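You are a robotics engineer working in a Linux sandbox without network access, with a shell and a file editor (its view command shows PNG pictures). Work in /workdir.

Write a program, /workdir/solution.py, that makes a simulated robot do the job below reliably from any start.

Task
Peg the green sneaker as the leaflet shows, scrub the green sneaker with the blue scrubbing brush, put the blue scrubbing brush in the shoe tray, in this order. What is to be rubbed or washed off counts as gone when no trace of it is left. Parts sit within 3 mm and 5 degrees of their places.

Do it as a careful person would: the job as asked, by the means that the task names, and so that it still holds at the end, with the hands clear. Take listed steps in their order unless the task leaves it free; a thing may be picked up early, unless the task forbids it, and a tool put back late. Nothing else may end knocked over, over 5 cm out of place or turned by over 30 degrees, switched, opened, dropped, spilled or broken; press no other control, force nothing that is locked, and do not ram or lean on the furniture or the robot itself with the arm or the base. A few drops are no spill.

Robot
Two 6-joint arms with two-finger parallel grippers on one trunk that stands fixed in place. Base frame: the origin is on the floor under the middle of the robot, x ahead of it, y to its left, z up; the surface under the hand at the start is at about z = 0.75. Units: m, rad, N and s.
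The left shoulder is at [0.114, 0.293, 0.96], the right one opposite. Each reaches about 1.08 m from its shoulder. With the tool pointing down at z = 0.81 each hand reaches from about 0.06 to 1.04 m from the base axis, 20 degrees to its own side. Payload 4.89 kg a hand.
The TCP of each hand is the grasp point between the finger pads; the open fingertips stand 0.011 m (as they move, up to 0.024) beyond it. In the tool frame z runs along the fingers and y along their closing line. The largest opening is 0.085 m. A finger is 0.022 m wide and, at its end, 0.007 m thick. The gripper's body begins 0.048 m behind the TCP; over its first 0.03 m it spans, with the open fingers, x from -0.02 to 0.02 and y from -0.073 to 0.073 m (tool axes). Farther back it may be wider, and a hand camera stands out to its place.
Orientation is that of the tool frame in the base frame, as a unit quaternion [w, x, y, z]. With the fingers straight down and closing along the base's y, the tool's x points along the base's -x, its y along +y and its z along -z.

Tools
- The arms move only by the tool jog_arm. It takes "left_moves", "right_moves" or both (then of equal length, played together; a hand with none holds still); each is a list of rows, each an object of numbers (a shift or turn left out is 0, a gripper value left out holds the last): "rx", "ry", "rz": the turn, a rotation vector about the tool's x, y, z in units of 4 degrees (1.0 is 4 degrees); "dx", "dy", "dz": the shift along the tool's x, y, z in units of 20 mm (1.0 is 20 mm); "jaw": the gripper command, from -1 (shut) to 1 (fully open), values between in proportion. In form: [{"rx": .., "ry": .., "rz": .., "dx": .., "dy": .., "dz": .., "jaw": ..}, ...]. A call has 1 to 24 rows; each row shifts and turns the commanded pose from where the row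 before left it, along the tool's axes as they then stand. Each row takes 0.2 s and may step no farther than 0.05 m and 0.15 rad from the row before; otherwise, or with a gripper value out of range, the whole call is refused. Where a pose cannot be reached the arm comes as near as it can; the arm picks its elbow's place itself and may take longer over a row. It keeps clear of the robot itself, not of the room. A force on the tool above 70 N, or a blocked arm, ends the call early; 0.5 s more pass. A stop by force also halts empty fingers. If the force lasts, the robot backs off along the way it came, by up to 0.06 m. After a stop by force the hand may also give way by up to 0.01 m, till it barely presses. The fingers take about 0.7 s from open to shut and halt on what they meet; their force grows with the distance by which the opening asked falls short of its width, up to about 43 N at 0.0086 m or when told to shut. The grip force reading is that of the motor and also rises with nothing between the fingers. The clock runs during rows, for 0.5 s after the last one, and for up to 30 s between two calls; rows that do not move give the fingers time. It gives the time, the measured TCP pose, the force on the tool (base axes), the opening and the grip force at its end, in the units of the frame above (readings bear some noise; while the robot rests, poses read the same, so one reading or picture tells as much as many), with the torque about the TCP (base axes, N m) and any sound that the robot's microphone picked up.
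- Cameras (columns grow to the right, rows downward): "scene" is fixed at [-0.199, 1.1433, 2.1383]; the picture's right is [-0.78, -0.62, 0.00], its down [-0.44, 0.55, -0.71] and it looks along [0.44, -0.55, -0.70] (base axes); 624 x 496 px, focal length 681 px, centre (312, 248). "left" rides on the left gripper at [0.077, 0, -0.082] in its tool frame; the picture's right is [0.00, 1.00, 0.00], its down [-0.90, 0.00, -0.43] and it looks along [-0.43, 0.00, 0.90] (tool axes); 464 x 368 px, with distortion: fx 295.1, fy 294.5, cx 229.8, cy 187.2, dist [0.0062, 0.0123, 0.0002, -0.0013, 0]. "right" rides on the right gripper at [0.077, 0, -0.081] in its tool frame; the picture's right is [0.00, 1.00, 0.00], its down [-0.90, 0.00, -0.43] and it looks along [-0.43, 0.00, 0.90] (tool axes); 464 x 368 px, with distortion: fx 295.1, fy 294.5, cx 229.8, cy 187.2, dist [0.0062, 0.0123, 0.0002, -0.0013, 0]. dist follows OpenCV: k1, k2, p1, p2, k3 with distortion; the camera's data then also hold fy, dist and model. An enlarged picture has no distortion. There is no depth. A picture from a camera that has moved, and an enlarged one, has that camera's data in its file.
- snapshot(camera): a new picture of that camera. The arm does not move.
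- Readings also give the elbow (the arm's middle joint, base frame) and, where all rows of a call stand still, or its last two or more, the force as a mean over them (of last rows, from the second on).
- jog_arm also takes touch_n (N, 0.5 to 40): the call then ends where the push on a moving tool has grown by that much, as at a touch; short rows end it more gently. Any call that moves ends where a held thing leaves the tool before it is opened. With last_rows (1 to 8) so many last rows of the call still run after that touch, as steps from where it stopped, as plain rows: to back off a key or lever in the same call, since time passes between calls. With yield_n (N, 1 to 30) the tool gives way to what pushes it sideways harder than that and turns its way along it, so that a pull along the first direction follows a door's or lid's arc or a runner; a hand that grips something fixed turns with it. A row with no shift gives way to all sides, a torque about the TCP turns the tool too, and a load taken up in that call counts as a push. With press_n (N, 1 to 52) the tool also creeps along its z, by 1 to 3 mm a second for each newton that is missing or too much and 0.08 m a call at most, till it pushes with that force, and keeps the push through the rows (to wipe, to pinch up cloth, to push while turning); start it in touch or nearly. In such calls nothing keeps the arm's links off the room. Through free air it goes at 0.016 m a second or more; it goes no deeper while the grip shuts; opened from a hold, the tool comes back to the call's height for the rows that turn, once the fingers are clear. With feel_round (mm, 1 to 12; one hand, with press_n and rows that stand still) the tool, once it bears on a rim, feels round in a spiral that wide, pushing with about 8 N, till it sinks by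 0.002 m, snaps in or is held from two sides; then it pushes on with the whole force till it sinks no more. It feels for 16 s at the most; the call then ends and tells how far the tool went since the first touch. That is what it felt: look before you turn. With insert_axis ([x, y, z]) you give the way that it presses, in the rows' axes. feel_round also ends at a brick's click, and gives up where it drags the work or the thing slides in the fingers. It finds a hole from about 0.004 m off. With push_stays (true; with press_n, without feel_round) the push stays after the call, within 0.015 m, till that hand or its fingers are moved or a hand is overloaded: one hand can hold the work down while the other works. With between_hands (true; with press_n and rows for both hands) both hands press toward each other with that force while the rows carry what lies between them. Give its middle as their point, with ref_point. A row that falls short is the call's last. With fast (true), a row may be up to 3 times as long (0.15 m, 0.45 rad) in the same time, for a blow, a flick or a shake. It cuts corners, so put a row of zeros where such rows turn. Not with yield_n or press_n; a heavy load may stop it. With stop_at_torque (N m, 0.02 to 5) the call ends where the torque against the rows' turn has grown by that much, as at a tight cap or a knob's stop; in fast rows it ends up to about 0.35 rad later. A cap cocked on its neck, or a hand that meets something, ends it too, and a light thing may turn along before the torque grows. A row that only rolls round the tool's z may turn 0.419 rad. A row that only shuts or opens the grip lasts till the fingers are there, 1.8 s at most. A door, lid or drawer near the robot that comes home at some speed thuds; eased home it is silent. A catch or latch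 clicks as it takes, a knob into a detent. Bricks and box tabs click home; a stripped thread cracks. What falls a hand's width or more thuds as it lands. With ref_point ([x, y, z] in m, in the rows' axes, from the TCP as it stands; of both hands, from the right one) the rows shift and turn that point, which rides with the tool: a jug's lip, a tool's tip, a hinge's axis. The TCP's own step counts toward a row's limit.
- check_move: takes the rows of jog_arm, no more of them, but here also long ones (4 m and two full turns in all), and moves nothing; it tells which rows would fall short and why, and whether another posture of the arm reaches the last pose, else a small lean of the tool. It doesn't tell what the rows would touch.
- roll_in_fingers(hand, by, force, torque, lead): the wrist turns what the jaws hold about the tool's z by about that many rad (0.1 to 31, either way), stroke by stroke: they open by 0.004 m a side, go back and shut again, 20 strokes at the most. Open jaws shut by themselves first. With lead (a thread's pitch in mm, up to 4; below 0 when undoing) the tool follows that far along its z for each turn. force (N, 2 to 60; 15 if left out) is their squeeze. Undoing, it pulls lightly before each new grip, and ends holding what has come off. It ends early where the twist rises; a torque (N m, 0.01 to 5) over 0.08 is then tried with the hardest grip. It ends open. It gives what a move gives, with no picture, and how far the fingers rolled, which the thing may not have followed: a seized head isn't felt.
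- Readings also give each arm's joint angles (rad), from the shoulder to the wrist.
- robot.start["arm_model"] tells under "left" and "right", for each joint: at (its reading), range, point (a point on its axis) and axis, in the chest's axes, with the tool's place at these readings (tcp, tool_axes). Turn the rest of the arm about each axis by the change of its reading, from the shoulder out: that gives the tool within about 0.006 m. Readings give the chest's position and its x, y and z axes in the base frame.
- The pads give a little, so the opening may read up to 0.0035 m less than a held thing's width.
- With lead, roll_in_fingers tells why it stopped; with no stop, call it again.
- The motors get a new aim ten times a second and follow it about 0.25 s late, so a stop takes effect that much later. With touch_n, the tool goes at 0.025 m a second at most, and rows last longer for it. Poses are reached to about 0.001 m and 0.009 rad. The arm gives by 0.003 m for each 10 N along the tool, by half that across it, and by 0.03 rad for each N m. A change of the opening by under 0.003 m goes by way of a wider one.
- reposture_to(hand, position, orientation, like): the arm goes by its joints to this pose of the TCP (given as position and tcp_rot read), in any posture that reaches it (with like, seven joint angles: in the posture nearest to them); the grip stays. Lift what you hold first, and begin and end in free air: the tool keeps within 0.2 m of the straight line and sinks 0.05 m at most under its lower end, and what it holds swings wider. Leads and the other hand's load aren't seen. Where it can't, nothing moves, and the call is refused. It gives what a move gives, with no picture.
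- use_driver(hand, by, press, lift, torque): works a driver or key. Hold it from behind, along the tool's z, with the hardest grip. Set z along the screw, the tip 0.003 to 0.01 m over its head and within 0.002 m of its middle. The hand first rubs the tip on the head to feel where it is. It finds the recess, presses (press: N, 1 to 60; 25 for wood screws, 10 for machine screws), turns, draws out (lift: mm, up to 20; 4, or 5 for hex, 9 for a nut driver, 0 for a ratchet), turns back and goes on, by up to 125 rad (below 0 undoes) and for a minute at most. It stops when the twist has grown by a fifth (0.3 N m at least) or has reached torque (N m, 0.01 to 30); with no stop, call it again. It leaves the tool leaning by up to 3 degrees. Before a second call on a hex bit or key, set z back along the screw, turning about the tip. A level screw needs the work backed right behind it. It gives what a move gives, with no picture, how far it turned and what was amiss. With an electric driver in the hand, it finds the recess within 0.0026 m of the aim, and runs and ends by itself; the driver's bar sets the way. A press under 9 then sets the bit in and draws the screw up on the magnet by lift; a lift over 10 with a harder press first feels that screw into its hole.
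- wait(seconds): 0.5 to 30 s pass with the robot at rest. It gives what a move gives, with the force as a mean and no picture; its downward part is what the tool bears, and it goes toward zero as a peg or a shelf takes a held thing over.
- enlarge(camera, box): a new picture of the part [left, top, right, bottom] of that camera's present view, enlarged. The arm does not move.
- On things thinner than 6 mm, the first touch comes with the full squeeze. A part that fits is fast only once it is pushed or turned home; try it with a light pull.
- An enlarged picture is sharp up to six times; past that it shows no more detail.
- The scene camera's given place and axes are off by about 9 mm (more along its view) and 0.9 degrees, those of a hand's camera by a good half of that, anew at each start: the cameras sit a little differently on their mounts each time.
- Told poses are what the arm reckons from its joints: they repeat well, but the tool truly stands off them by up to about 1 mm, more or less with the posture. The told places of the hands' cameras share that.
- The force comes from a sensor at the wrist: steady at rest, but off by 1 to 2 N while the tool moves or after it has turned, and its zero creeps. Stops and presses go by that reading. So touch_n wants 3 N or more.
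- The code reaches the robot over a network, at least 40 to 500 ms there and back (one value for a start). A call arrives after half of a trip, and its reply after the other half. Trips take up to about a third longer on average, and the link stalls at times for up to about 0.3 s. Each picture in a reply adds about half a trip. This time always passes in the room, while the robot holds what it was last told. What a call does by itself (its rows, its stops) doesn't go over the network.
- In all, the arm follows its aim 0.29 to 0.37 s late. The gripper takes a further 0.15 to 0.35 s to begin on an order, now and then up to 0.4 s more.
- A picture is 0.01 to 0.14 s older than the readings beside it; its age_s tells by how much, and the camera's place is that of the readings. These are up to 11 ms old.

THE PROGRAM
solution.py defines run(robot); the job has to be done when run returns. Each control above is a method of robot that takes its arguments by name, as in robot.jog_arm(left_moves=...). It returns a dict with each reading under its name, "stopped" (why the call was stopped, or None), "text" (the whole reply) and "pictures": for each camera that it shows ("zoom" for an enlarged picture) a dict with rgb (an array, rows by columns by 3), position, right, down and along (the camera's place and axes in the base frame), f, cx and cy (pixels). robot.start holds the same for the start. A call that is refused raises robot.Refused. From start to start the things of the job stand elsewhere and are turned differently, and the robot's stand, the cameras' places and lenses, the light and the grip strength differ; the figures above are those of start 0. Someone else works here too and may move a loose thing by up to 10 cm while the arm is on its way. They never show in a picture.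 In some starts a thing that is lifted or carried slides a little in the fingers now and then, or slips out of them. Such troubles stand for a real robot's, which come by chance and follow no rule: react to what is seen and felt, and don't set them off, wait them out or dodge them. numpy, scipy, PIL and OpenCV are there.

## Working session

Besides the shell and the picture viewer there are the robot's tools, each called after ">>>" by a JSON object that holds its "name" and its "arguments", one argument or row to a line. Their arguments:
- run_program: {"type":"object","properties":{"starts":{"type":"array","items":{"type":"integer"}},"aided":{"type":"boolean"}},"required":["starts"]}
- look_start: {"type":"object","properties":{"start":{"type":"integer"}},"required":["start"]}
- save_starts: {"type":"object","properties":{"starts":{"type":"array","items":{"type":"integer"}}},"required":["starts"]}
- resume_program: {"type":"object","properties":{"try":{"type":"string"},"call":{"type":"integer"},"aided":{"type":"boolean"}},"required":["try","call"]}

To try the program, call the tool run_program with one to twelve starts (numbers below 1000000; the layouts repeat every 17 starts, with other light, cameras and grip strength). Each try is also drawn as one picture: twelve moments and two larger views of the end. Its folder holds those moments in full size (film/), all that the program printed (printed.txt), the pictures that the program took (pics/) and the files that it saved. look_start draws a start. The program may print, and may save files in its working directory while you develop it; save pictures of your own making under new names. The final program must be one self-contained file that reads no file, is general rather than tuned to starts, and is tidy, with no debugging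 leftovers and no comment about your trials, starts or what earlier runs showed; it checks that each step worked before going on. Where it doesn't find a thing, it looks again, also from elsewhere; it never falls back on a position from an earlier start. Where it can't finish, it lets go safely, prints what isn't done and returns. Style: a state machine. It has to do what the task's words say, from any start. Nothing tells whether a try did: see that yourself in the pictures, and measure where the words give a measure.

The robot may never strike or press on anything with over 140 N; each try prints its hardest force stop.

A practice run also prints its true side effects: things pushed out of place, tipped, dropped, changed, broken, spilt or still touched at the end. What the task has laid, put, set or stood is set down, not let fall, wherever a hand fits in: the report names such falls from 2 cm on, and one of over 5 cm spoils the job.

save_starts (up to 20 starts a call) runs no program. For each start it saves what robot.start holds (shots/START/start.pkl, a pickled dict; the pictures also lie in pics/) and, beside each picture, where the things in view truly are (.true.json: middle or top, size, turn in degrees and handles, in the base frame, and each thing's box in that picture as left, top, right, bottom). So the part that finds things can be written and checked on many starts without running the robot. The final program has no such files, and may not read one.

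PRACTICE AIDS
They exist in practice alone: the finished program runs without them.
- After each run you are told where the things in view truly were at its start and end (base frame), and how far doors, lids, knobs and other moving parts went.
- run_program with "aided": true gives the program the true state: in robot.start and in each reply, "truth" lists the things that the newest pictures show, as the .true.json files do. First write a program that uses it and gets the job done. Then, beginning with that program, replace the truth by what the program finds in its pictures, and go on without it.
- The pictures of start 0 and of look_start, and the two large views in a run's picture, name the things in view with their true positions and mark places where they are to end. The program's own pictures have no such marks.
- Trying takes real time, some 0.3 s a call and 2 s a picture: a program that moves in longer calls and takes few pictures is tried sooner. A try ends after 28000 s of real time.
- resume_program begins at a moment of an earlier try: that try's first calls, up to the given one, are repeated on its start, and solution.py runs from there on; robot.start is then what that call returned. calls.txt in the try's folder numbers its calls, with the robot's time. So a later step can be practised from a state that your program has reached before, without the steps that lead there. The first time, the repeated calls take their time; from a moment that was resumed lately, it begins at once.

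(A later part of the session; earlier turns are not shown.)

```bash
cd /workdir/dev; cat src/d_hand.py
```

```text
# ---------------------------------------------------------------- moving

CLEAR = 950.0   # an empty hand passes over the things on the table at this height
OPEN = 85.0


class Setback(Exception):
    """A step didn't work out."""


def heading_of(tool):
    return wrap(np.degrees(np.arctan2(-tool[0, 1], tool[1, 1])), 20)


def at_height(tool, z):
    return shift(z=z - tool[2, 3]) @ tool


def rows_along(poses, step, swing):
    """Rows of jog_arm that go straight from pose to pose."""
    rows = []
    for a, b in zip(poses, poses[1:]):
        way = untwist(inv(a) @ b)
        count = int(max(norm(way[:3]) / step, norm(way[3:]) / swing)) + 1
        for index in range(count):
            along = Rotation.from_rotvec(-way[3:] * index / count, degrees=True).apply(way[:3])
            values = np.r_[along / 20, way[3:] / 4] / count
            rows.append(dict(zip(("dx", "dy", "dz", "rx", "ry", "rz"), values.tolist())))
    return rows


def room(tool, opening, points):
    """How far the gripper and its camera stay from some points as they come in along the fingers."""
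    local, half = apply(inv(tool), points), opening / 2
    local[:, 1] = abs(local[:, 1])
    parts = [((-11, half - 6), (11, half + 9, 22)), ((-16, 0), (16, half + 34, -19)),
             ((-38, 0), (38, 73, -48)), ((0, 0), (105, 35, -58))]
    return min(np.c_[low - local[:, :2], local - high].max(1).min() for low, high in parts)


class Hand:
    """One arm with its gripper and camera."""

    def __init__(self, robot, side, home, whereabouts):
        self.robot, self.side, self.home, self.whereabouts = robot, side, home, whereabouts
        self.read(robot.start)
        self.aim = self.pose
        self.mount = inv(self.pose) @ camera_pose(robot.start["pictures"][side])
        self.correction = np.eye(4)
        self.calibrated = False
        self.holding, self.put_back_at = False, None

    def read(self, reply):
        w, x, y, z = reply[self.side + "_tcp_rot"]
        self.pose = frame(Rotation.from_quat([x, y, z, w]).as_matrix(),
                          1000 * np.asarray(reply[self.side + "_position"]))
        self.gap = 1000 * reply[self.side + "_finger_gap"]

    def note_empty(self):
        self.holding = False
        self.whereabouts.append(self.pose)

    def jog(self, rows, **options):
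        """Play rows as far as the arm reaches; returns why they were stopped, if they were."""
        for first in range(0, len(rows), 24):
            reply = self.robot.jog_arm(**{self.side + "_moves": rows[first:first + 24]}, **options)
            self.read(reply)
            if self.holding and self.gap < 6:
                self.aim = self.pose
                self.note_empty()
                raise Setback(f"the {self.side} hand lost what it held")
            if reply["stopped"] or "out of reach" in reply["text"]:
                return reply["stopped"]
        return None

    def reaches(self, *goals):
        rows = rows_along([self.aim, *goals], 2000, 90)
        return "fall short" not in self.robot.check_move(**{self.side + "_moves": rows})["text"]

    def move(self, *goals, step=45.0, within=0.0):
        """Go through free air along straight lines; a corner just out of reach is cut."""
        for _ in range(len(goals) + 1):
            stopped = self.jog(rows_along([self.aim, *goals], step, 2 + step / 7.5))
            off = untwist(inv(goals[-1]) @ self.pose)
            if not stopped and norm(off[:3]) < 4 and norm(off[3:]) < 2.5:
                self.aim = goals[-1] @ twist(0.3 * off)
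                return
            self.aim = self.pose
            if stopped:
                raise Setback(stopped)
            misses = [norm((goal - self.pose)[:3, 3]) for goal in goals]
            if min(misses) > 60:
                break
            goals = goals[np.argmin(misses) + 1:] or goals[-1:]
        if norm(off[:3]) > within:
            raise Setback(f"the {self.side} hand can't get where it has to")

    def way_to(self, goal, height=CLEAR):
        """The way up to a safe height, across, and down to a goal, turning within the wrist's range."""
        start, end = (at_height(pose, max(pose[2, 3], height)) for pose in (self.aim, goal))
        way = [start] if self.aim[2, 3] < height - 3 else []
        swing = heading_of(end) - heading_of(start)
        if abs(swing) > 150:
            way.append(shift(*(end - start)[:3, 3] / 2) @ spot(start) @ turn(z=swing / 2) @ inv(spot(start)) @ start)
        return way + ([end, goal] if goal[2, 3] < height - 3 else [goal])

    def travel(self, goal, height=CLEAR, **options):
        self.move(*self.way_to(goal, height), **options)

    def park(self):
        self.travel(self.home, within=np.inf)

    def touch(self, goal, force=4.0, step=5.0):
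        """Go slowly till something is met; returns how far short of the goal that was."""
        self.jog(rows_along([self.aim, goal], step, 2), touch_n=force)
        self.aim = self.pose
        return norm(self.pose[:3, 3] - goal[:3, 3])

    def press(self, rows, force, **options):
        stopped = self.jog(rows, press_n=force, **options)
        self.aim = self.pose
        return stopped

    def open(self, width):
        if self.holding:
            self.note_empty()
        self.jog([{"jaw": 2 * width / OPEN - 1}])

    def take(self, grip, height, least, most, short=4.0):
        """Come down on a thing from a height and grip it."""
        self.move(shift(z=height) @ grip, step=18)
        if self.touch(grip, 5) > short:
            raise Setback(f"the {self.side} hand met something on its way down")
        self.grip(least, most)

    def release(self, width, height=50.0):
        self.open(width)
        self.move(shift(z=height) @ self.aim, step=15, within=height)

    def lower(self, goal):
        """Lower what the hand holds till it stands, and let go."""
        self.touch(goal, 3.5, 4)
        self.release(min(self.gap + 14, OPEN))

    def set_down(self, goal, height=CLEAR):
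        self.travel(shift(z=30) @ goal, height, step=25, within=20)
        self.lower(shift(z=-10) @ goal)

    def grip(self, least, most):
        """Shut the fingers on something of a known width."""
        self.jog([{"jaw": -1.0}])
        if not least < self.gap < most:
            self.open(min(OPEN, most + 8))
            raise Setback(f"the {self.side} hand gripped {self.gap:.0f} mm of nothing known")
        self.holding, self.put_back_at = True, self.pose

    def viewpoint(self, target, distance, heading=0.0, lean=0.0, roll=0.0):
        """The pose from which a place lies in the part of the picture that the fingers leave free."""
        tool = down(heading, lean, roll)
        sight = tool @ self.mount @ turn(x=12) @ shift(z=distance)
        return shift(*(target[:3, 3] - sight[:3, 3])) @ tool

    def look(self):
        picture = self.robot.snapshot(camera=self.side)["pictures"][self.side]
        return View(picture, self.correction, self.mount, self.gap)

    def look_closely(self, target):
        """An enlarged picture of what lies round a place."""
        view, half = self.look(), np.array([100, 80])
        middle = np.clip(view.project(target[:3, 3]), half, view.rgb.shape[1::-1] - half)
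        reply = self.robot.enlarge(camera=self.side, box=np.r_[middle - half, middle + half].astype(int).tolist())
        return View(reply["pictures"]["zoom"], self.correction, self.mount, self.gap)

    def look_at(self, target, *viewpoint):
        self.travel(self.viewpoint(target, *viewpoint), within=np.inf)
        return self.look()

    def calibrate(self, tour):
        """Learn how the camera sits on its mount from a tour of viewpoints."""
        self.correction, matches = calibrate([self.look_at(*stop) for stop in tour])
        if matches < 100:
            raise Setback(f"the {self.side} camera's pictures have too little in common")
        self.calibrated = True

    def correct_height(self, error):
        """The tour leaves the camera's place along the fingers in doubt; a known height settles it."""
        self.correction = inv(self.mount) @ shift(z=error) @ self.mount @ self.correction
```

```bash
cd /workdir/dev; sed -n 1,330p src/e_job.py
```

```text
# ---------------------------------------------------------------- the job

# Where on the table to look first.
TRAY_AREA, CRADLE_AREA = shift(650, 420, 800), shift(610, 70, 760)
RACK_AREA, BRUSH_AREA = shift(820, 170, 770), shift(570, -420, 760)
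SHOULDER = shift(114, 293, 960)
LEFT_HOME, RIGHT_HOME = shift(520, 330, 1080) @ down(), shift(480, -400, 1080) @ down()

# Viewpoints: place, distance, heading, lean, roll.
LEFT_TOUR = [(TRAY_AREA, 460, 0, -5), (TRAY_AREA, 300, 70, 10), (TRAY_AREA, 290, 0, 22),
             (TRAY_AREA, 300, -70, 10), (RACK_AREA, 300, -80, 0, 12), (RACK_AREA, 300, 0, 15),
             (shift(700, 200, 760), 500, 0, -5)]
RIGHT_TOUR = [(BRUSH_AREA, 480, 0, 0), (BRUSH_AREA, 330, 60, 10), (BRUSH_AREA, 310, 0, 22),
              (BRUSH_AREA, 350, -60, 10), (BRUSH_AREA, 400, 0, -10)]
# Further looks for a thing that isn't seen: shift in x and y, distance as a multiple, heading, lean.
SWEEP = [(0, 0, 1, 0, -5), (-60, 0, 1.2, -30, 0), (0, -130, 1, 0, 0), (0, 130, 1, 0, 0),
         (100, 0, 1, 0, 8), (-130, 0, 1, 0, -10)]

# The leaflet's places in the cradle's frame.
BAR_PLACES = [shift(x, 0, 4) @ turn(z=90) for x in (51, -100)]
SNEAKER_PLACE = shift(0, -2.8, 22)
PEG_PLACES = {name: shift(x, y, SOCKET_TOP) for name, (x, y) in SOCKETS.items()}
SCRUB_DRIFT = np.array([-1.3, -0.8])           # scrubbing shifts the sneaker toward the heel and the fence
BAR_REST = shift(-45, 10, 4) @ turn(z=90)      # where a bar can lie between the pins
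BRUSH_REST = shift(330, -60)                   # where both hands reach the brush, beyond the cradle's end
# The way round the sneaker to each socket: a point to pass, the side from which to come, and the
# turn that keeps the wrist and the camera on that side.
PEG_ROUTES = {"heel": ((-185, 130), (-9, 0), 0), "toe": ((180, 65), (9, 0), 180), "lace": ((45, 125), (5, 8), 220)}

# The tool's pose in the frame of the thing that it holds.
BAR_GRIP = shift(z=25) @ down()
SNEAKER_GRIP = shift(71, -44, 65) @ turn(x=2) @ down(-4)
HANDLE_GRIP = shift(10, 0, 25) @ down(180)
HEAD_GRIP = shift(BRUSH_HEAD, 0, 27) @ down(180, 17) @ shift(z=-15)
HANDOVER = shift(530, -330, 1040) @ turn(x=110) @ down()

# A lane is a row of stations of the brush on the sneaker: x, y, height, lean toward the toe and
# toward the laces, and how far the head's middle lies heelward of the station. The brush rubs to and
# fro as it goes, and so many times more at the end. Strokes toward the toe would swing the sneaker's
# forefoot on its bar, so there the brush is only pulled, toward the heel.
Lane = namedtuple("Lane", "stations rubs", defaults=[0])
LANES = {
    "forefoot": 5 * [
        Lane([(119, -40, 93, 28, 3, -14), (119, -40, 93, 28, 3, 8), (105, -40, 99, 19, 3, 8),
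              (85, -42, 104, 8, 2, 8), (60, -42, 108, 0, 1, 8), (35, -42, 106, -7, 1, 8), (5, -42, 101, -13, 0, 8)]),
        Lane([(119, -37, 92, 28, 6, -14), (119, -37, 92, 28, 7, 8), (95, -31, 98, 12, 14, 8),
              (60, -28, 101, 2, 14, 8), (25, -22, 100, -5, 12, 8), (0, -12, 95, -5, 10, 8)])],
    "side": [Lane([(-5, -10, 94, -5, 10, 0), (-30, -8, 91, -5, 6, 0), (-70, -12, 88, -7, 2, 0)], 1)],
    "heel": [Lane([(5, -42, 101, -13, 0, 0), (-55, -42, 89, -7, 0, 0), (-100, -42, 83, -10, 0, 0),
                   (-115, -44, 79, -17, 0, -3), (-128, -44, 74, -29, 0, -8)], 4)],
    "groove": [Lane([(-45, -22, 89, -7, -8, 0), (-95, -22, 82, -11, -8, 0), (-118, -22, 76, -20, -8, 0)], 7)],
    "collar": [Lane([(-85, 30, 86, -8, 0, 0), (-105, 30, 80, -19, 0, 0), (-120, 30, 74, -30, 0, 0),
                     (-126, 29, 69, -38, 0, -2)], 4)]}
SCRUB_FORCE, STROKE = 3.0, 9.0

STEPS = ["pegging the sneaker", "scrubbing the sneaker", "putting the brush in the tray"]
# Where to go on after a setback that leaves the hands empty; other states are simply tried again.
EMPTY_HANDED = {
    "take_bar": "check_bars", "set_bar": "check_bars", "retrieve_bar": "check_bars",
    "check_sneaker": "retrieve_sneaker", "take_sneaker": "check_sneaker", "lay_sneaker": "retrieve_sneaker",
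    "take_peg": "check_pegs", "set_peg": "check_pegs", "retrieve_peg": "check_pegs", "stand_peg": "retrieve_peg",
    **dict.fromkeys(["take_brush", "hand_over", "scrub", "inspect", "stow", "check_tray"], "retrieve_brush")}
MOST_VISITS, MOST_SETBACKS = 12, 5   # of one state


def peg_grip(height, lean):
    """The grip whose fingertips lie on a peg's axis, at a height over its shoulder."""
    return shift(z=height) @ down(0, lean) @ shift(z=-24)


def facing(tool):
    """Of a grip and its half turn, the one that keeps the wrist near the middle of its range."""
    return tool if -135 < heading_of(tool) < 45 else tool @ turn(z=180)


class Job:
    """The state machine. Each state does one step, checks it and names the next state."""

    def __init__(self, robot):
        self.whereabouts = []                # the last entry is where to look for a thing that is lost
        self.left = Hand(robot, "left", LEFT_HOME, self.whereabouts)
        self.right = Hand(robot, "right", RIGHT_HOME, self.whereabouts)
        self.troubles = (Setback, robot.Refused)
        # The last known poses of the things.
        self.cradle, self.sneaker, self.tray = CRADLE_AREA, TRAY_AREA, TRAY_AREA
        self.bar, self.peg, self.brush = RACK_AREA, RACK_AREA, BRUSH_AREA
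        self.rack = RACK_AREA                # where the last peg was taken from
        self.grip = None                     # the tool's pose in the frame of what it holds
        self.filled, self.place = [], None   # the places done and the one in work
        self.taken = 0                       # how many of the places should be done by now
        self.allowance = np.zeros(2)         # for the sneaker's shift as it is set down
        self.lanes = sum(LANES.values(), [])
        self.undone = list(STEPS)
        self.visits, self.setbacks = Counter(), Counter()

    # -------- finding and seating

    def find(self, hand, shape, near, distance, span=150, wanted=lambda pose: True, count=5):
        """Look, from one viewpoint after another, for things of a shape. Returns them and the view."""
        for x, y, farther, heading, lean in SWEEP:
            target = shift(x, y) @ near
            view = hand.look_at(target, distance * farther, heading, lean)
            found = [pose for pose in detect(view, shape, target, span, count) if wanted(pose)]
            if found:
                return found, view
        raise Setback("what was looked for wasn't seen")

    def find_fallen(self, hand, shapes, distance):
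        """Look from two sides for a thing that may lie askew. Returns its shape, its pose and the views."""
        near = self.whereabouts[-1]
        for x, y, farther, heading, lean in SWEEP:
            target = shift(x, y) @ at_height(near, TABLE + 20)
            view = hand.look_at(target, distance * farther, heading, lean)
            roughs = [rough for rough in detect_askew(view, shapes, target, 150) if self.is_loose(rough[1])]
            if roughs:
                views = [view, hand.look_at(roughs[0][1], distance, heading - 75, 15)]
                fits = [(shape, *fit(views, shape, pose, ASKEW, 12)) for shape, pose in roughs[:8]]
                fits = [(share - apart(pose, near) / 400, shape, pose) for shape, pose, share in fits
                        if share >= shape.need and self.is_loose(pose) and abs(pose[2, 0]) < 0.75
                        and pose[2, 3] > TABLE - (24 if shape is BRUSH_DOWN else 6)]
                if fits:
                    return *max(fits, key=lambda entry: entry[0])[1:], views
        raise Setback("what has fallen wasn't seen")

    def find_cradle(self):
        (self.cradle, *_), view = self.find(self.left, CRADLE, self.cradle, 350)
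        return view

    def find_tray(self):
        (self.tray, *_), view = self.find(self.left, TRAY, at_height(self.tray, 760), 400)
        return view

    def is_loose(self, pose):
        return all(apart(pose, self.cradle @ place) > 12 for place in self.filled)

    def roomiest(self, state, grips, opening):
        """Of some grips in the order of their merit, one with room in the cradle; at each try another."""
        pins = np.concatenate([apply(place, box((-55, 55), (0,), (12,))) for place in BAR_PLACES])
        lines = [line for line, _ in CRADLE.lines[:4]] + [FENCE[[3, 7]], *pins[:, None]]
        lines += [ring(x, y, SOCKET_TOP, 11) for x, y in SOCKETS.values()]
        if close_to(self.sneaker, self.cradle, 20, 20):
            lines += [apply(SNEAKER_PLACE, line) for line in [SNEAKER_OUTLINE, *(line for line, _ in SNEAKER_LINES)]]
        points = apply(self.cradle, np.concatenate([resample(line, 5) for line in lines]))
        ranked = sorted(grips, key=lambda grip: -min(room(grip, opening, points), 5))
        return ranked[self.setbacks[state] % 3]

    def hover_over(self, hand, shape, pose, grip_for, height, opening):
        """Bring the open hand over a thing and see it there once more. Returns its pose."""
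        hand.open(opening)
        hand.travel(shift(z=height) @ grip_for(pose))
        seen, share = fit([hand.look()], shape, pose)
        if share < shape.need or not close_to(seen, pose, 8, 10):
            raise Setback("the thing is no longer where it was seen")
        return seen

    def in_hand(self, shape, slack, slides=(0,), sinks=(0,), in_view=0.3):
        """See how the thing lies in the left hand's fingers, in which it may have slid or swung."""
        view, best, most = self.left.look(), None, 0.0
        for pitch in (0, -8, 8, -16, 16, -24, 24):
            for slide, sink in itertools.product(slides, sinks):
                start = view.tool @ turn(y=pitch) @ inv(self.grip) @ shift(slide, 0, -sink)
                pose, share = fit([view], shape, start, slack, 5.0, in_view, spot(self.grip))
                if share > most + 0.03:
                    best, most = pose, share
            if most > 0.75:
                break
        if most < 0.45:
            raise Setback("what the hand holds isn't seen in it")
        self.grip = inv(best) @ view.tool
        return best

    def seat(self, goal, depth):
        """Lower a part, which goes on by a depth, and push it home."""
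        hand = self.left
        above = shift(z=depth + 9) @ goal
        downward = {"insert_axis": (-goal[2, :3]).tolist()}
        hand.move(above, step=10)
        hand.touch(shift(z=-8) @ goal, 5)
        if depth / 2 < hand.pose[2, 3] - goal[2, 3] < depth + 6:
            hand.press([{}] * 4, 12, feel_round=4, **downward)
        if hand.pose[2, 3] - goal[2, 3] > depth / 2:
            hand.move(above, step=10)
            raise Setback("the part doesn't go home")
        hand.press([{}] * 6, 12, **downward)

    # -------- states: the bars

    def survey(self):
        self.right.park()
        self.left.calibrate(LEFT_TOUR)
        self.find_cradle()
        self.left.correct_height(self.cradle[2, 3] - TABLE)
        return "check_bars"

    def check_bars(self):
        view = self.find_cradle()
        self.filled, self.place = [], None
        for place in BAR_PLACES[::-1]:
            pose, share = fit([view], BAR, self.cradle @ place)
            if share >= BAR.need and close_to(pose, self.cradle @ place, 2.5, 2):
                self.filled.append(place)
            else:
                self.place = place
        if self.place is None:
            self.filled, self.taken = [], 0
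            return "check_sneaker"
        return "retrieve_bar" if len(self.filled) < self.taken else "take_bar"

    def take_bar(self):
        """Grip a bar by its middle; one that lies too near the pegs for that is first drawn out."""
        hand = self.left
        bars, view = self.find(hand, BAR, self.bar, 320, wanted=self.is_loose)
        bar = min(bars, key=lambda pose: pose[0, 3])
        pegs = [(inv(bar) @ peg)[:2, 3] for peg in detect(view, PEG, bar, 130, 6)]
        beside = sorted((peg for peg in pegs if abs(peg[0]) < 100 and abs(peg[1]) < 72), key=norm)
        offset = np.eye(4)
        if beside:
            along, away = beside[0][0], -np.sign(beside[0][1])
            offset = shift(along - np.copysign(32.5, along), 2.5 * away, 11)
        bar = self.hover_over(hand, BAR, bar, lambda pose: facing(pose @ offset @ BAR_GRIP), 75, 40)
        bar = level(bar, BAR.base)
        hand.take(facing(bar @ offset @ BAR_GRIP), 40, 26, 33, short=2.5)
        self.grip, self.taken, self.bar = inv(bar) @ hand.aim, len(self.filled) + 1, RACK_AREA
        if beside:
            hand.move(bar @ shift(0, 40 * away, 4) @ self.grip, step=8)
            hand.touch(shift(z=-5) @ hand.aim)
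            hand.release(44)
            self.taken = len(self.filled)
            return "take_bar"
        self.grip = BAR_GRIP
        hand.move(shift(z=20) @ hand.aim, step=10)
        return "set_bar"

    def set_bar(self):
        hand, place = self.left, self.cradle @ self.place
        hand.travel(place @ shift(4, 0, 43) @ self.grip, 822, step=30)
        self.in_hand(BAR, (10, 1, 4, 1, 6, 1), (0, -8, 8), (0, 6))
        self.seat(place @ self.grip, 12)
        hand.release(44)
        return "check_bars"

    def retrieve_bar(self):
        """Lay a fallen bar on the cradle's floor, and tip it over if it lies on its edge."""
        hand, rest = self.left, self.cradle @ BAR_REST
        shape, bar, _ = self.find_fallen(hand, (BAR, BAR_ON_EDGE), 330)
        bar = facing(unrolled(bar, 9 if shape is BAR else 15) @ down()) @ inv(down())
        grip = self.roomiest("retrieve_bar", [bar @ shift(x) @ BAR_GRIP for x in (0, -22, 22, -44, 44)], 46)
        hand.open(46)
        hand.travel(shift(z=60) @ grip)
        hand.take(grip, 35, 15, 37, short=8)
        self.grip, on_edge = inv(bar) @ hand.aim, hand.gap < 24
        hand.set_down(rest @ self.grip, 860)
        if on_edge:
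            hand.open(44)
            hand.move(at_height(hand.aim, TABLE + 50), step=10)
            hand.touch(hand.aim @ shift(y=-34), 10)
            hand.move(shift(z=30) @ hand.aim, step=15)
        self.bar, self.taken = rest, len(self.filled)
        return "take_bar"

    # -------- states: the sneaker

    def check_sneaker(self):
        """See whether the sneaker lies on the bars as the leaflet shows."""
        on_bars, scrubbed = apart(self.sneaker, self.cradle) < 60, not self.lanes
        shape = SNEAKER._replace(base=TABLE + 22) if on_bars else SNEAKER
        self.whereabouts.append(self.sneaker)
        (self.sneaker, *_), view = self.find(self.left, shape, at_height(self.sneaker, 830), 320, 180)
        if on_bars:
            self.cradle = next(iter(detect(view, CRADLE, self.cradle, 120)), self.cradle)
        place = self.cradle @ SNEAKER_PLACE
        aim = place if scrubbed else place @ shift(*-SCRUB_DRIFT)
        limits = (2.7, 4) if scrubbed else (min(1 + 0.3 * self.visits["lay_sneaker"], 2.2), 1.5)
        if close_to(self.sneaker, aim, *limits):
            return "check_pegs"
        if apart(self.sneaker, aim) < 6 and not scrubbed:
            self.allowance -= 0.6 * (inv(aim) @ self.sneaker)[:2, 3]
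        return "take_sneaker"

    def retrieve_sneaker(self):
        self.filled = []
        _, self.sneaker, _ = self.find_fallen(self.left, (SNEAKER,), 400)
        return "take_sneaker"

    def take_sneaker(self):
        """Grip the forefoot, the only part that fits between the fingers."""
        hand = self.left
        seen = self.hover_over(hand, SNEAKER, self.sneaker, lambda pose: pose @ SNEAKER_GRIP, 110, OPEN)
        if apart(seen, self.sneaker) > 4:
            self.sneaker = seen
        hand.take(self.sneaker @ SNEAKER_GRIP, 60, 62, 80, short=8)
        self.grip = inv(self.sneaker) @ hand.aim
        return "lay_sneaker"

    def lay_sneaker(self):
        """Swing the sneaker in line with the cradle, bring it in clear of the fence, and set it down."""
        hand, place = self.left, self.cradle @ SNEAKER_PLACE @ shift(*self.allowance - SCRUB_DRIFT)
        way = [shift(z=16) @ self.sneaker]
        if not close_to(self.sneaker, place, 10, 5):
            way += [level(self.sneaker, TABLE + 85), place @ shift(0, 12, 60), place @ shift(0, 4, 20)]
        if not close_to(self.sneaker, place, 80, 30):
            way.insert(2, place @ shift(-150, 14, 66))
        for self.sneaker in way:
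            hand.move(self.sneaker @ self.grip, step=22 if self.sneaker[2, 3] > TABLE + 60 else 9)
            self.in_hand(SNEAKER, (1.5, 3, 3, 4, 12, 4), in_view=0.07)
        self.sneaker = place
        hand.move(place @ shift(z=10) @ self.grip, step=8)
        if hand.touch(shift(z=-8) @ place @ self.grip, 7) > 16:
            raise Setback("the sneaker met something over the bars")
        hand.release(OPEN, 60)
        return "check_sneaker"

    # -------- states: the pegs

    def check_pegs(self):
        view = self.left.look_at(self.cradle @ shift(z=60), 330, -10, 15)
        self.filled, self.place = [], None
        for name, place in reversed(PEG_PLACES.items()):
            pose, share = fit([view], PEG, self.cradle @ place, (5, 5, 5, 2, 2, 0.01), in_view=0.2)
            if share >= 0.35 and norm((pose - self.cradle @ place)[:3, 3]) < 4:
                self.filled.append(place)
            else:
                self.place = name
        if self.place is not None:
            return "retrieve_peg" if len(self.filled) < self.taken else "take_peg"
        self.mark_done(STEPS[0])
        return "take_brush" if STEPS[2] in self.undone else "done"

    def take_peg(self):
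        hand = self.left
```

```bash
cd /workdir/dev; sed -n 331,800p src/e_job.py
```

```text
        pegs, _ = self.find(hand, PEG, RACK_AREA @ shift(50), 330, 180, wanted=self.is_loose, count=6)
        peg = max(pegs, key=lambda pose: apart(pose, SHOULDER))
        heading = turn(z=np.degrees(np.arctan2(*(peg - SHOULDER)[1::-1, 3])))
        for lean in (8, 14, 20, 26):
            self.grip = peg_grip(46 if self.place == "lace" else 34, lean)
            if hand.reaches(*(shift(15, 0, z) @ spot(peg) @ heading @ self.grip for z in (55, 0))):
                break

        def grip_for(pose):
            return shift(*pose[:2, 3], PEG.base) @ heading @ self.grip

        hand.take(grip_for(self.hover_over(hand, PEG, peg, grip_for, 68, 36)), 42, 18, 25)
        self.rack, self.taken = hand.aim @ inv(self.grip), len(self.filled) + 1
        hand.move(shift(z=26) @ hand.aim, step=8)
        hand.move(shift(-50, 0, 22) @ hand.aim, step=25)
        return "set_peg"

    def set_peg(self):
        """Carry the peg low, round the sneaker, to its socket."""
        hand, (by, aside, side) = self.left, PEG_ROUTES[self.place]
        place = self.cradle @ PEG_PLACES[self.place] @ turn(z=side)
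        beside = self.cradle @ shift(*aside, 48) @ inv(self.cradle) @ place
        if apart(hand.aim, place) > 40:
            passing = spot(self.cradle @ shift(*by, SOCKET_TOP + 48)) @ turn(z=yaw_of(self.rack))
            hand.move(passing @ self.grip, step=30)
        hand.move(beside @ self.grip, step=30)
        self.peg_in_hand()
        hand.move(beside @ self.grip, step=10)
        self.seat(place @ self.grip, 18.5)
        if apart(self.peg_in_hand(), place) > 5:
            hand.move(shift(z=40) @ hand.aim, step=8)
            self.find_cradle()
            raise Setback("the peg is beside its socket")
        hand.release(30, 75)
        return "check_pegs"

    def retrieve_peg(self):
        """Lay a fallen peg in the tray, with its pin away from the robot."""
        hand = self.left
        self.find_tray()
        rest = shift(*self.tray[:2, 3], TABLE + 4)
        _, peg, views = self.find_fallen(hand, (LYING_PEG,), 300)
        peg = unrolled(peg, 11)
        peg = max(peg, peg @ turn(z=180), key=lambda pose: pin_contrast(views, pose))
        if close_to(peg, rest, 50, 12):
            self.peg = level(peg, TABLE + 4)
            return "stand_peg"
        grips = [facing(peg @ shift(x, 0, 26.5) @ down()) for x in (0, -14, 14, -26, 26)]
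        grips += [grip @ turn(z=180) for grip in grips if abs(heading_of(grip @ turn(z=180))) < 145]
        grip = self.roomiest("retrieve_peg", grips, 36)
        hand.open(36)
        hand.travel(shift(z=70) @ grip)
        hand.take(grip, 35, 18, 25, short=6)
        hand.set_down(rest @ inv(peg) @ hand.aim, 935)
        return "retrieve_peg"

    def stand_peg(self):
        """Grip the lying peg aslant; half a turn of the wrist stands it up, to go back into the rack."""
        hand, self.grip = self.left, peg_grip(32, 45)

        def grip_for(pose):
            return level(pose, TABLE + 4) @ PEG_LYING_DOWN @ turn(z=180) @ self.grip

        hand.take(grip_for(self.hover_over(hand, LYING_PEG, self.peg, grip_for, 60, 40)), 25, 18, 25)
        hand.move(shift(z=90) @ hand.aim, step=15)
        hand.move(hand.aim @ turn(z=90), hand.aim @ turn(z=180), step=30)
        hand.travel(shift(-45, 0, 48) @ self.rack @ self.grip, 890, step=25)
        self.peg_in_hand()
        self.seat(self.rack @ self.grip, 18.5)
        hand.open(34)
        hand.move(hand.aim @ shift(z=-50), step=15)
        self.taken = len(self.filled)
        return "take_peg"

    def peg_in_hand(self):
        return self.in_hand(PEG, (1.5, 0.7, 12, 0.7, 1.5, 0.01), sinks=(0, 8, 16))

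    # -------- states: the brush

    def take_brush(self):
        """The right hand takes the brush, which lies with its bristles up, by the handle."""
        hand = self.right
        self.whereabouts.append(self.brush)
        self.find_tray()
        if not hand.calibrated:
            hand.calibrate(RIGHT_TOUR)
        (brush, *_), _ = self.find(hand, BRUSH_UP, self.brush, 360, 200)
        brush = self.hover_over(hand, BRUSH_UP, brush, lambda pose: level(pose, TABLE) @ HANDLE_GRIP, 110, 45)
        self.brush = level(brush, TABLE)
        hand.take(self.brush @ HANDLE_GRIP, 35, 14, 27)
        return "hand_over"

    def hand_over(self):
        """The right hand turns the brush over and the left takes it by the head."""
        left, right = self.left, self.right
        if right.aim[2, 3] < 1000:
            right.move(shift(z=40) @ right.aim, step=15)
            right.travel(spot(HANDOVER) @ down(), 1000, step=30)
        right.move(HANDOVER, step=35)
        brush = right.aim @ inv(HANDLE_GRIP) @ FLIP
        left.open(70)
        left.move(shift(600, 0, 1100) @ down(), brush @ HEAD_GRIP @ shift(z=-100))
        view = left.look()
        starts = [brush @ shift(10, 0, 24) @ turn(y=pitch) @ shift(slide - 10, 0, -24)
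                  for slide in (0, -12, 12) for pitch in (0, -12, 12)]
        brush, share = max((fit([view], BRUSH_DOWN, start, (10, 3, 2, 3, 6, 2)) for start in starts),
                           key=lambda entry: entry[1])
        if share < 0.5:
            raise Setback("the brush isn't seen in the right hand")
        left.move(brush @ HEAD_GRIP @ shift(z=-30), step=20)
        if left.touch(brush @ HEAD_GRIP, 4) > 5:
            raise Setback("the fingers met something before the brush")
        left.grip(42, 52)
        self.grip, left.put_back_at = HEAD_GRIP, self.place_in_tray() @ HEAD_GRIP
        right.open(50)
        right.move(right.aim @ shift(z=-70), step=25)
        left.move(shift(600, -50, 1030) @ down(), step=30)
        right.park()
        return "scrub"

    def retrieve_brush(self):
        """Take up a fallen brush; if the hand that needs it can't reach it, lay it where both can."""
        self.right.park()
        self.left.park()
        finder = self.left if self.whereabouts[-1][1, 3] > self.cradle[1, 3] - 200 else self.right
        shape, brush, views = self.find_fallen(finder, (BRUSH_UP, BRUSH_DOWN), 380)
        if shape is BRUSH_DOWN:
            brush = brush @ shift(z=18)
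        up = bristles_up(views, brush)
        hand, grip = (self.right, brush @ HANDLE_GRIP) if up else (self.left, brush @ shift(z=-18) @ HEAD_GRIP)
        if hand is not finder:
            finder.park()
        if not hand.reaches(*hand.way_to(grip)):
            grip = facing(brush @ HANDLE_GRIP)
            finder.open(45)
            finder.travel(shift(z=80) @ grip)
            finder.take(grip, 35, 14, 27, short=8)
            finder.set_down(self.cradle @ BRUSH_REST @ shift(z=0 if up else 16) @ inv(brush) @ finder.aim)
            return "retrieve_brush"
        hand.open(45 if up else 70)
        hand.travel(shift(z=80) @ grip)
        hand.take(grip, 35, *((14, 27) if up else (42, 52)), short=8)
        if up:
            return "hand_over"
        self.grip, hand.put_back_at = HEAD_GRIP, self.place_in_tray() @ HEAD_GRIP
        return "scrub" if STEPS[1] in self.undone else "stow"

    def scrub(self):
        hand = self.left
        while self.lanes:
            stations, rubs = self.lanes[0]
            hand.travel(self.on_sneaker(stations[0], lift=25), 935, step=35, within=15)
            self.brush_in_hand()
            hand.move(self.on_sneaker(stations[0], lift=9), step=15)
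            if hand.touch(self.on_sneaker(stations[0], lift=-14), 3, 3) < 1:
                raise Setback("the bristles met nothing")
            if rubs:
                stops = [stations[0]] * 4 + list(resample(stations, 3)) + [stations[-1]] * 4 * rubs
                poses = list(map(self.on_sneaker, stops, itertools.cycle((0, STROKE, 0, -STROKE))))
            else:
                poses = [self.on_sneaker(stop) for stop in [stations[0], *resample(stations, 13)]]
            stopped = hand.press(rows_along(poses, 45, 8), SCRUB_FORCE)
            hand.move(hand.aim @ shift(z=-25), step=20)
            if stopped:
                raise Setback(stopped)
            self.lanes.pop(0)
        return "inspect"

    def inspect(self):
        """Look at both ends of the sneaker, past the brush's handle, for what is left of the suds."""
        hand, heading = self.left, yaw_of(self.sneaker) + 90
        views = []
        for (x, y, aside), roll in itertools.product(((-85, -3, -80), (70, -25, 80)), (-18, 15)):
            target = self.sneaker @ shift(x, y, 85)
            hand.travel(hand.viewpoint(target, 240, heading, 0, roll) @ shift(y=aside))
            views.append(hand.look_closely(target))
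        sneaker, share = fit(views, SNEAKER, self.sneaker, in_view=0.2)
        if share < SNEAKER.need:
            raise Setback("the sneaker is no longer where it was")
        self.sneaker = sneaker
        self.lanes = [lane for name, suds in suds_left(views, sneaker).items() if suds > 1 for lane in LANES[name]]
        if not self.lanes:
            self.mark_done(STEPS[1])
        elif self.visits["inspect"] > 3:
            self.lanes = []
        return "scrub" if self.lanes else "stow"

    def stow(self):
        """Lay the brush in the middle of the tray."""
        hand, place = self.left, self.place_in_tray()
        hand.travel(shift(z=50) @ place @ self.grip, step=30)
        self.brush_in_hand()
        hand.set_down(place @ self.grip, 0)
        return "check_tray"

    def check_tray(self):
        view, place = self.find_tray(), self.place_in_tray()
        brush = next(iter(detect(view, BRUSH_DOWN, place, 100)), None)
        if brush is None or not close_to(brush, place, 35, 20):
            raise Setback("the brush isn't seen in the tray")
        self.mark_done(STEPS[2])
        return "check_sneaker"

    def on_sneaker(self, station, stroke=0.0, lift=0.0):
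        """The tool's pose that puts the bristles on a station. The brush is let settle by a few degrees."""
        x, y, z, toeward, laceward, off = station
        head = level(self.sneaker, TABLE + 22) @ shift(x, y, z) @ turn(y=toeward) @ turn(x=-laceward) @ turn(z=-90)
        settled = turn(y=-np.clip(untwist(inv(HEAD_GRIP) @ self.grip)[4], -8, 8))
        return head @ shift(-BRUSH_HEAD, -stroke - off, lift) @ self.grip @ settled

    def brush_in_hand(self):
        return self.in_hand(BRUSH_DOWN, (8, 1, 3, 2, 6, 3), (0, -8, 8, -16, 16), (0, 6))

    def place_in_tray(self):
        return shift(*self.tray[:2, 3], TABLE + 4) @ turn(z=wrap(yaw_of(self.tray), 180, 180))

    # -------- running

    def mark_done(self, step):
        self.undone = [other for other in self.undone if other != step]

    def put_back(self):
        """Set down whatever the hands hold where it is safe."""
        for hand in (self.right, self.left):
            if hand.holding:
                with contextlib.suppress(*self.troubles):
                    hand.set_down(hand.put_back_at)
                self.taken = len(self.filled)

    def recover(self, state):
        """After a setback: try again with what is held, then put it back; lift empty hands clear."""
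        for hand in (self.right, self.left):
            with contextlib.suppress(*self.troubles):
                hand.jog([{}])
        if state.startswith(("take", "retrieve", "stand")) or self.setbacks[state] % 2 == 0:
            self.put_back()
        if self.left.holding or self.right.holding:
            return "scrub" if state == "hand_over" and self.left.holding else state
        for hand in (self.right, self.left):
            if hand.pose[2, 3] < CLEAR:
                with contextlib.suppress(*self.troubles):
                    hand.move(shift(z=40) @ hand.aim, step=15)
        return EMPTY_HANDED.get(state, state)

    def run(self):
        state = "survey"
        while state != "done" and self.visits[state] < MOST_VISITS and self.setbacks[state] < MOST_SETBACKS:
            self.visits[state] += 1
            try:
                state = getattr(self, state)()
            except self.troubles as trouble:
                print(f"Setback in {state}: {trouble}")
                self.setbacks[state] += 1
                state = self.recover(state)
        self.put_back()
        for hand in (self.right, self.left):
            with contextlib.suppress(*self.troubles):
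                if hand.holding:
                    hand.lower(at_height(hand.aim, TABLE))
                hand.park()
        if state != "done" and not self.undone:
            self.undone = STEPS[:1]
        print("Not done: " + "; ".join(self.undone) if self.undone else "The job is done.")


def run(robot):
    Job(robot).run()
```

```bash
cd /workdir/dev; cat hook.py build.py; cat st lg; ls x
```

```text
# ======== development hook ========
import pickle, time, sys, traceback
_ZOOM=True
_LOG=open('log.txt','w',buffering=1); _S=dict(n=0,t=0,pic=0,truth=[]); _NAMES=('rest bar','holding peg','green sneaker','blue scrubbing brush','scrubbing cradle','shoe tray')
np.set_printoptions(precision=1,suppress=True,linewidth=200)
def _log(*a): print('%4d %6.1f'%(_S['n'],_S['t']),*a,file=_LOG)
def _pp(P): return '(%.1f %.1f %.1f | yaw %.1f tilt %.1f)'%(*P[:3,3],yaw_of(P),tilt_of(P))
def _sn(shape):
    for k,v in globals().items():
        if isinstance(v,Shape) and v.lines is shape.lines and v.bodies is shape.bodies: return k
    return '?'
class _Robot:
    def __init__(s,r): s._r=r; s.start=r.start; s.Refused=r.Refused
    def __getattr__(s,name):
        f=getattr(s._r,name)
        def call(**kw):
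            key=next((k for k in kw if k.endswith('_moves')),None)
            if name=='jog_arm' and _S.get('drop') is not None and len(kw)==1 and getattr(_S['job'],key[:-6]).holding and 'dx' in kw[key][0]:
                if _S['drop']<len(kw[key]):
                    H=getattr(_S['job'],key[:-6]); k=_S['drop']; _S['drop']=None; rows=[dict(x) for x in kw[key][:k+4]]; rows[k]['jaw']=min(1,2*(H.gap+16)/85-1)
                    _log('FORCED DROP'); call(**{key:rows}); return call(**{key:[{'jaw':-1.0}]})
                _S['drop']-=len(kw[key])
            r=f(**kw); _S['n']+=1; _S['t']=r.get('t',_S['t'])
            if name in('jog_arm','wait'):
                h='left' if 'left_moves' in kw else 'right'; rows=kw.get(h+'_moves',[]); o={k:(np.round(v,2).tolist() if isinstance(v,list) else v) for k,v in kw.items() if 'moves' not in k}
                known={'stopped','text','t','pictures','truth','chest position','chest axes'}
                extra={k:v for k,v in r.items() if k not in known and not k.startswith(('left','right'))}
                _log('   jog',h[0],len(rows),o or '',rows[0].get('jaw','') if rows else '',np.array(r[h+'_position'])*1000,'F',r[h+'_contact_force'],'M',r[h+'_moment'],'gap',r[h+'_finger_gap'],r[h+'_grip_force'],(r['stopped'] or '')[11:].replace('hand): the force on the tool changed by as much as was asked','touch')[:70].split('; the comm')[0],{k:str(v)[:60] for k,v in extra.items() if 'row' not in str(v)} or '')
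            elif name=='check_move': _log('   check',r['text'][:60])
            else:
                t=r.get('truth',[]); t=t.get('things',t) if isinstance(t,dict) else t; _S['truth']=[x for x in t if x['name'] in _NAMES and 'centre' in x]
                p=dict(list(r['pictures'].values())[0]); p['rgb']=cv2.imencode('.png',p['rgb'])[1]; _S['last']=p
                if name=='enlarge': pickle.dump(dict(pic=p,truth=_S['truth'],corr=_S['corr'],mount=_S['mount'],gap=_S['gap']),open('z%04d.pkl'%_S['n'],'wb'))
                _log('  ',name,'; '.join('%s %s %s/%s'%(x['name'].split()[-1],[round(1000*c) for c in x['centre']],x.get('yaw'),x.get('tilt')) for x in _S['truth']))
            return r
        return call
_look=Hand.look
def _look2(s,*a,**k):
    v=_look(s,*a,**k); _S.update(corr=s.correction,mount=s.mount,gap=s.gap)
    pickle.dump(dict(pic=_S['last'],truth=_S['truth'],corr=s.correction,mount=s.mount,gap=s.gap,side=s.side),open('v%04d.pkl'%_S['n'],'wb'))
    return v
Hand.look=_look2
_fit=fit; _S['quiet']=0
def fit(views,shape,start,*a,**k):
    p,q=_fit(views,shape,start,*a,**k)
    _S.setdefault('fits',[]).append((_S['n'],_sn(shape),start,p,q))
    if not _S['quiet'] or q>=0.5 and _S['quiet']==1: _log('     fit',_sn(shape),_pp(p),'q %.2f'%q,'d',untwist(inv(start)@p))
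    return p,q
_da=detect_askew
def detect_askew(*a,**k):
    _S['quiet']=2; t=time.process_time(); r=_da(*a,**k); _S['quiet']=0; _log('     askew',len(r),'%.1fs'%(time.process_time()-t)); return r
_detect=detect
def detect(*a,**k):
    _S['quiet']=1; r=_detect(*a,**k); _S['quiet']=0; _log('     detect',_sn(a[1]),len(r)); return r
_ih=Job.in_hand
def _ih2(s,shape,*a,**k):
    _S['quiet']=2; n=len(_S.setdefault('fits',[])); g0=s.grip
    try: res=_ih(s,shape,*a,**k)
    finally: _S['quiet']=0; q=max([f[4] for f in _S['fits'][n:]]+[0])
    _log('     in_hand',_sn(shape),_pp(s.left.pose@inv(s.grip)),'q %.2f of %d'%(q,len(_S['fits'])-n),'slid',untwist(g0@inv(s.grip)))
    return res
Job.in_hand=_ih2
_sl=suds_left
def suds_left(views,sn):
    r=_sl(views,sn); _log('     SUDS',{k:round(float(v),3) for k,v in r.items()},_pp(sn),'in cradle',untwist(inv(_S['job'].cradle)@sn)); return r
_bu=bristles_up
def bristles_up(*a):
    r=_bu(*a); _log('     bristles_up',r); return r
def _wrap(name):
    f=getattr(Job,name)
    def g(s):
        d={k:v for k,v in s.__dict__.items() if k not in('left','right','robot','troubles') and not callable(v)}
        for h in('left','right'): d[h]={k:v for k,v in getattr(s,h).__dict__.items() if k!='robot'}
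        d['lanes']=[tuple(l) for l in d['lanes']]
        pickle.dump((name,d),open('state%04d.pkl'%_S['n'],'wb')); _log('STATE',name)
        pickle.dump(_S.get('fits',[]),open('fits.pkl','wb'))
        _S['job']=s; _S['drop']=None; _S['state']=name
        for st,vis,lo,hi in _DROPS:
            if st==name and s.visits[name]==vis: _S['drop']=int(_S['rng'].integers(lo,hi))
        try: return f(s)
        except Setback as e: _log('SETBACK',e); raise
    setattr(Job,name,g)
for _n in _STATES: _wrap(_n)
def _final(job):
    H=job.left; sn=job.sneaker; _log('FINAL LOOK')
    for x,roll in((-80,12),(0,0),(85,-12)):
        T=sn@shift(x,-15,88); H.travel(H.viewpoint(T,215,yaw_of(sn)+90,-14,roll),within=np.inf); H.look_closely(T)
    H.park()
def run(robot):
    r=_Robot(robot); _S['rng']=np.random.default_rng(int(robot.start['pictures']['left']['rgb'].sum())+_SEED if robot.start.get('pictures') else _SEED)
    if _RESUME:
        name,d=pickle.loads(bytes.fromhex(_RESUME)); _S['n']=_CALL
        job=Job.__new__(Job)
        for h in('left','right'):
            H=Hand.__new__(Hand); H.__dict__.update(d.pop(h)); H.robot=r; d[h]=H
        r0=type('R',(),{})(); job.__dict__.update(d); 
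        job.visits[name]-=1; job.troubles=(Setback,r.Refused)
        for k,v in _DEFAULTS.items(): job.__dict__.setdefault(k,v)
        job.survey=lambda: _JUMP or name
    else: job=Job(r)
    for k in _STOP: setattr(job,k,lambda:'done')
    try:
        job.run()
        if _ZOOM and not job.undone: _final(job)
    except Exception: _log(traceback.format_exc()); raise
    finally: pickle.dump(_S.get('fits',[]),open('fits.pkl','wb')); _log('END')
"""build.py [final] [resume=run:call] [stop=state,..] [jump=state]"""
import sys,glob,re
src=''.join(open(f).read() for f in sorted(glob.glob('/workdir/dev/src/*.py')))
A=dict((a.split('=')+[''])[:2] for a in sys.argv[1:])
if 'final' not in A:
    if 'extra' in A: src+='\n'+open(A['extra']).read()
    job=src[src.index('    # -------- states'):]
    states=[n for n in re.findall(r'    def (\w+)\(self\):',job) if re.search(r'"%s"'%n,src)]
    blob,call='',0
    if 'resume' in A:
        run,call=A['resume'].split(':'); call=int(call); blob=open('/workdir/runs/%s/state%04d.pkl'%(run,call),'rb').read().hex()
    src+='\n_STATES=%r\n_RESUME=%r\n_CALL=%r\n_STOP=%r\n_JUMP=%r\n_DEFAULTS=%s\n'%(states,blob,call,[s for s in A.get('stop','').split(',') if s],A.get('jump'),A.get('defaults','{}'))+'_DROPS=%r\n_SEED=%s\n'%([(x.split(':')[0],*map(int,x.split(':')[1:])) for x in A.get('drops','').split(',') if x],A.get('seed',0))+open('/workdir/dev/hook.py').read()
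    print(states)
open('/workdir/solution.py','w').write(src); compile(src,'solution.py','exec'); print(len(src.splitlines()),'lines')
#!/bin/bash
# st RUN : states in one line
awk '/STATE/{printf "%s:%s ", $1,$4} /SETBACK|FORCED/{$2="";printf "[%s] ", $0} END{print "t="$2}' /workdir/runs/$1/log.txt
#!/bin/bash
# lg RUN [from-call] [to-call] : compact log
awk -v a=${2:-0} -v b=${3:-99999} '$1>=a && $1<=b' /workdir/runs/$1/log.txt | grep -v "snapshot\|enlarge\|detect\|   check" | awk '!(/ fit / && /q 0\.[0-4]/ && 0)' | sed 's/  */ /g; s/, /,/g' | cut -c1-${W:-190}
cap.py
groove.py
```

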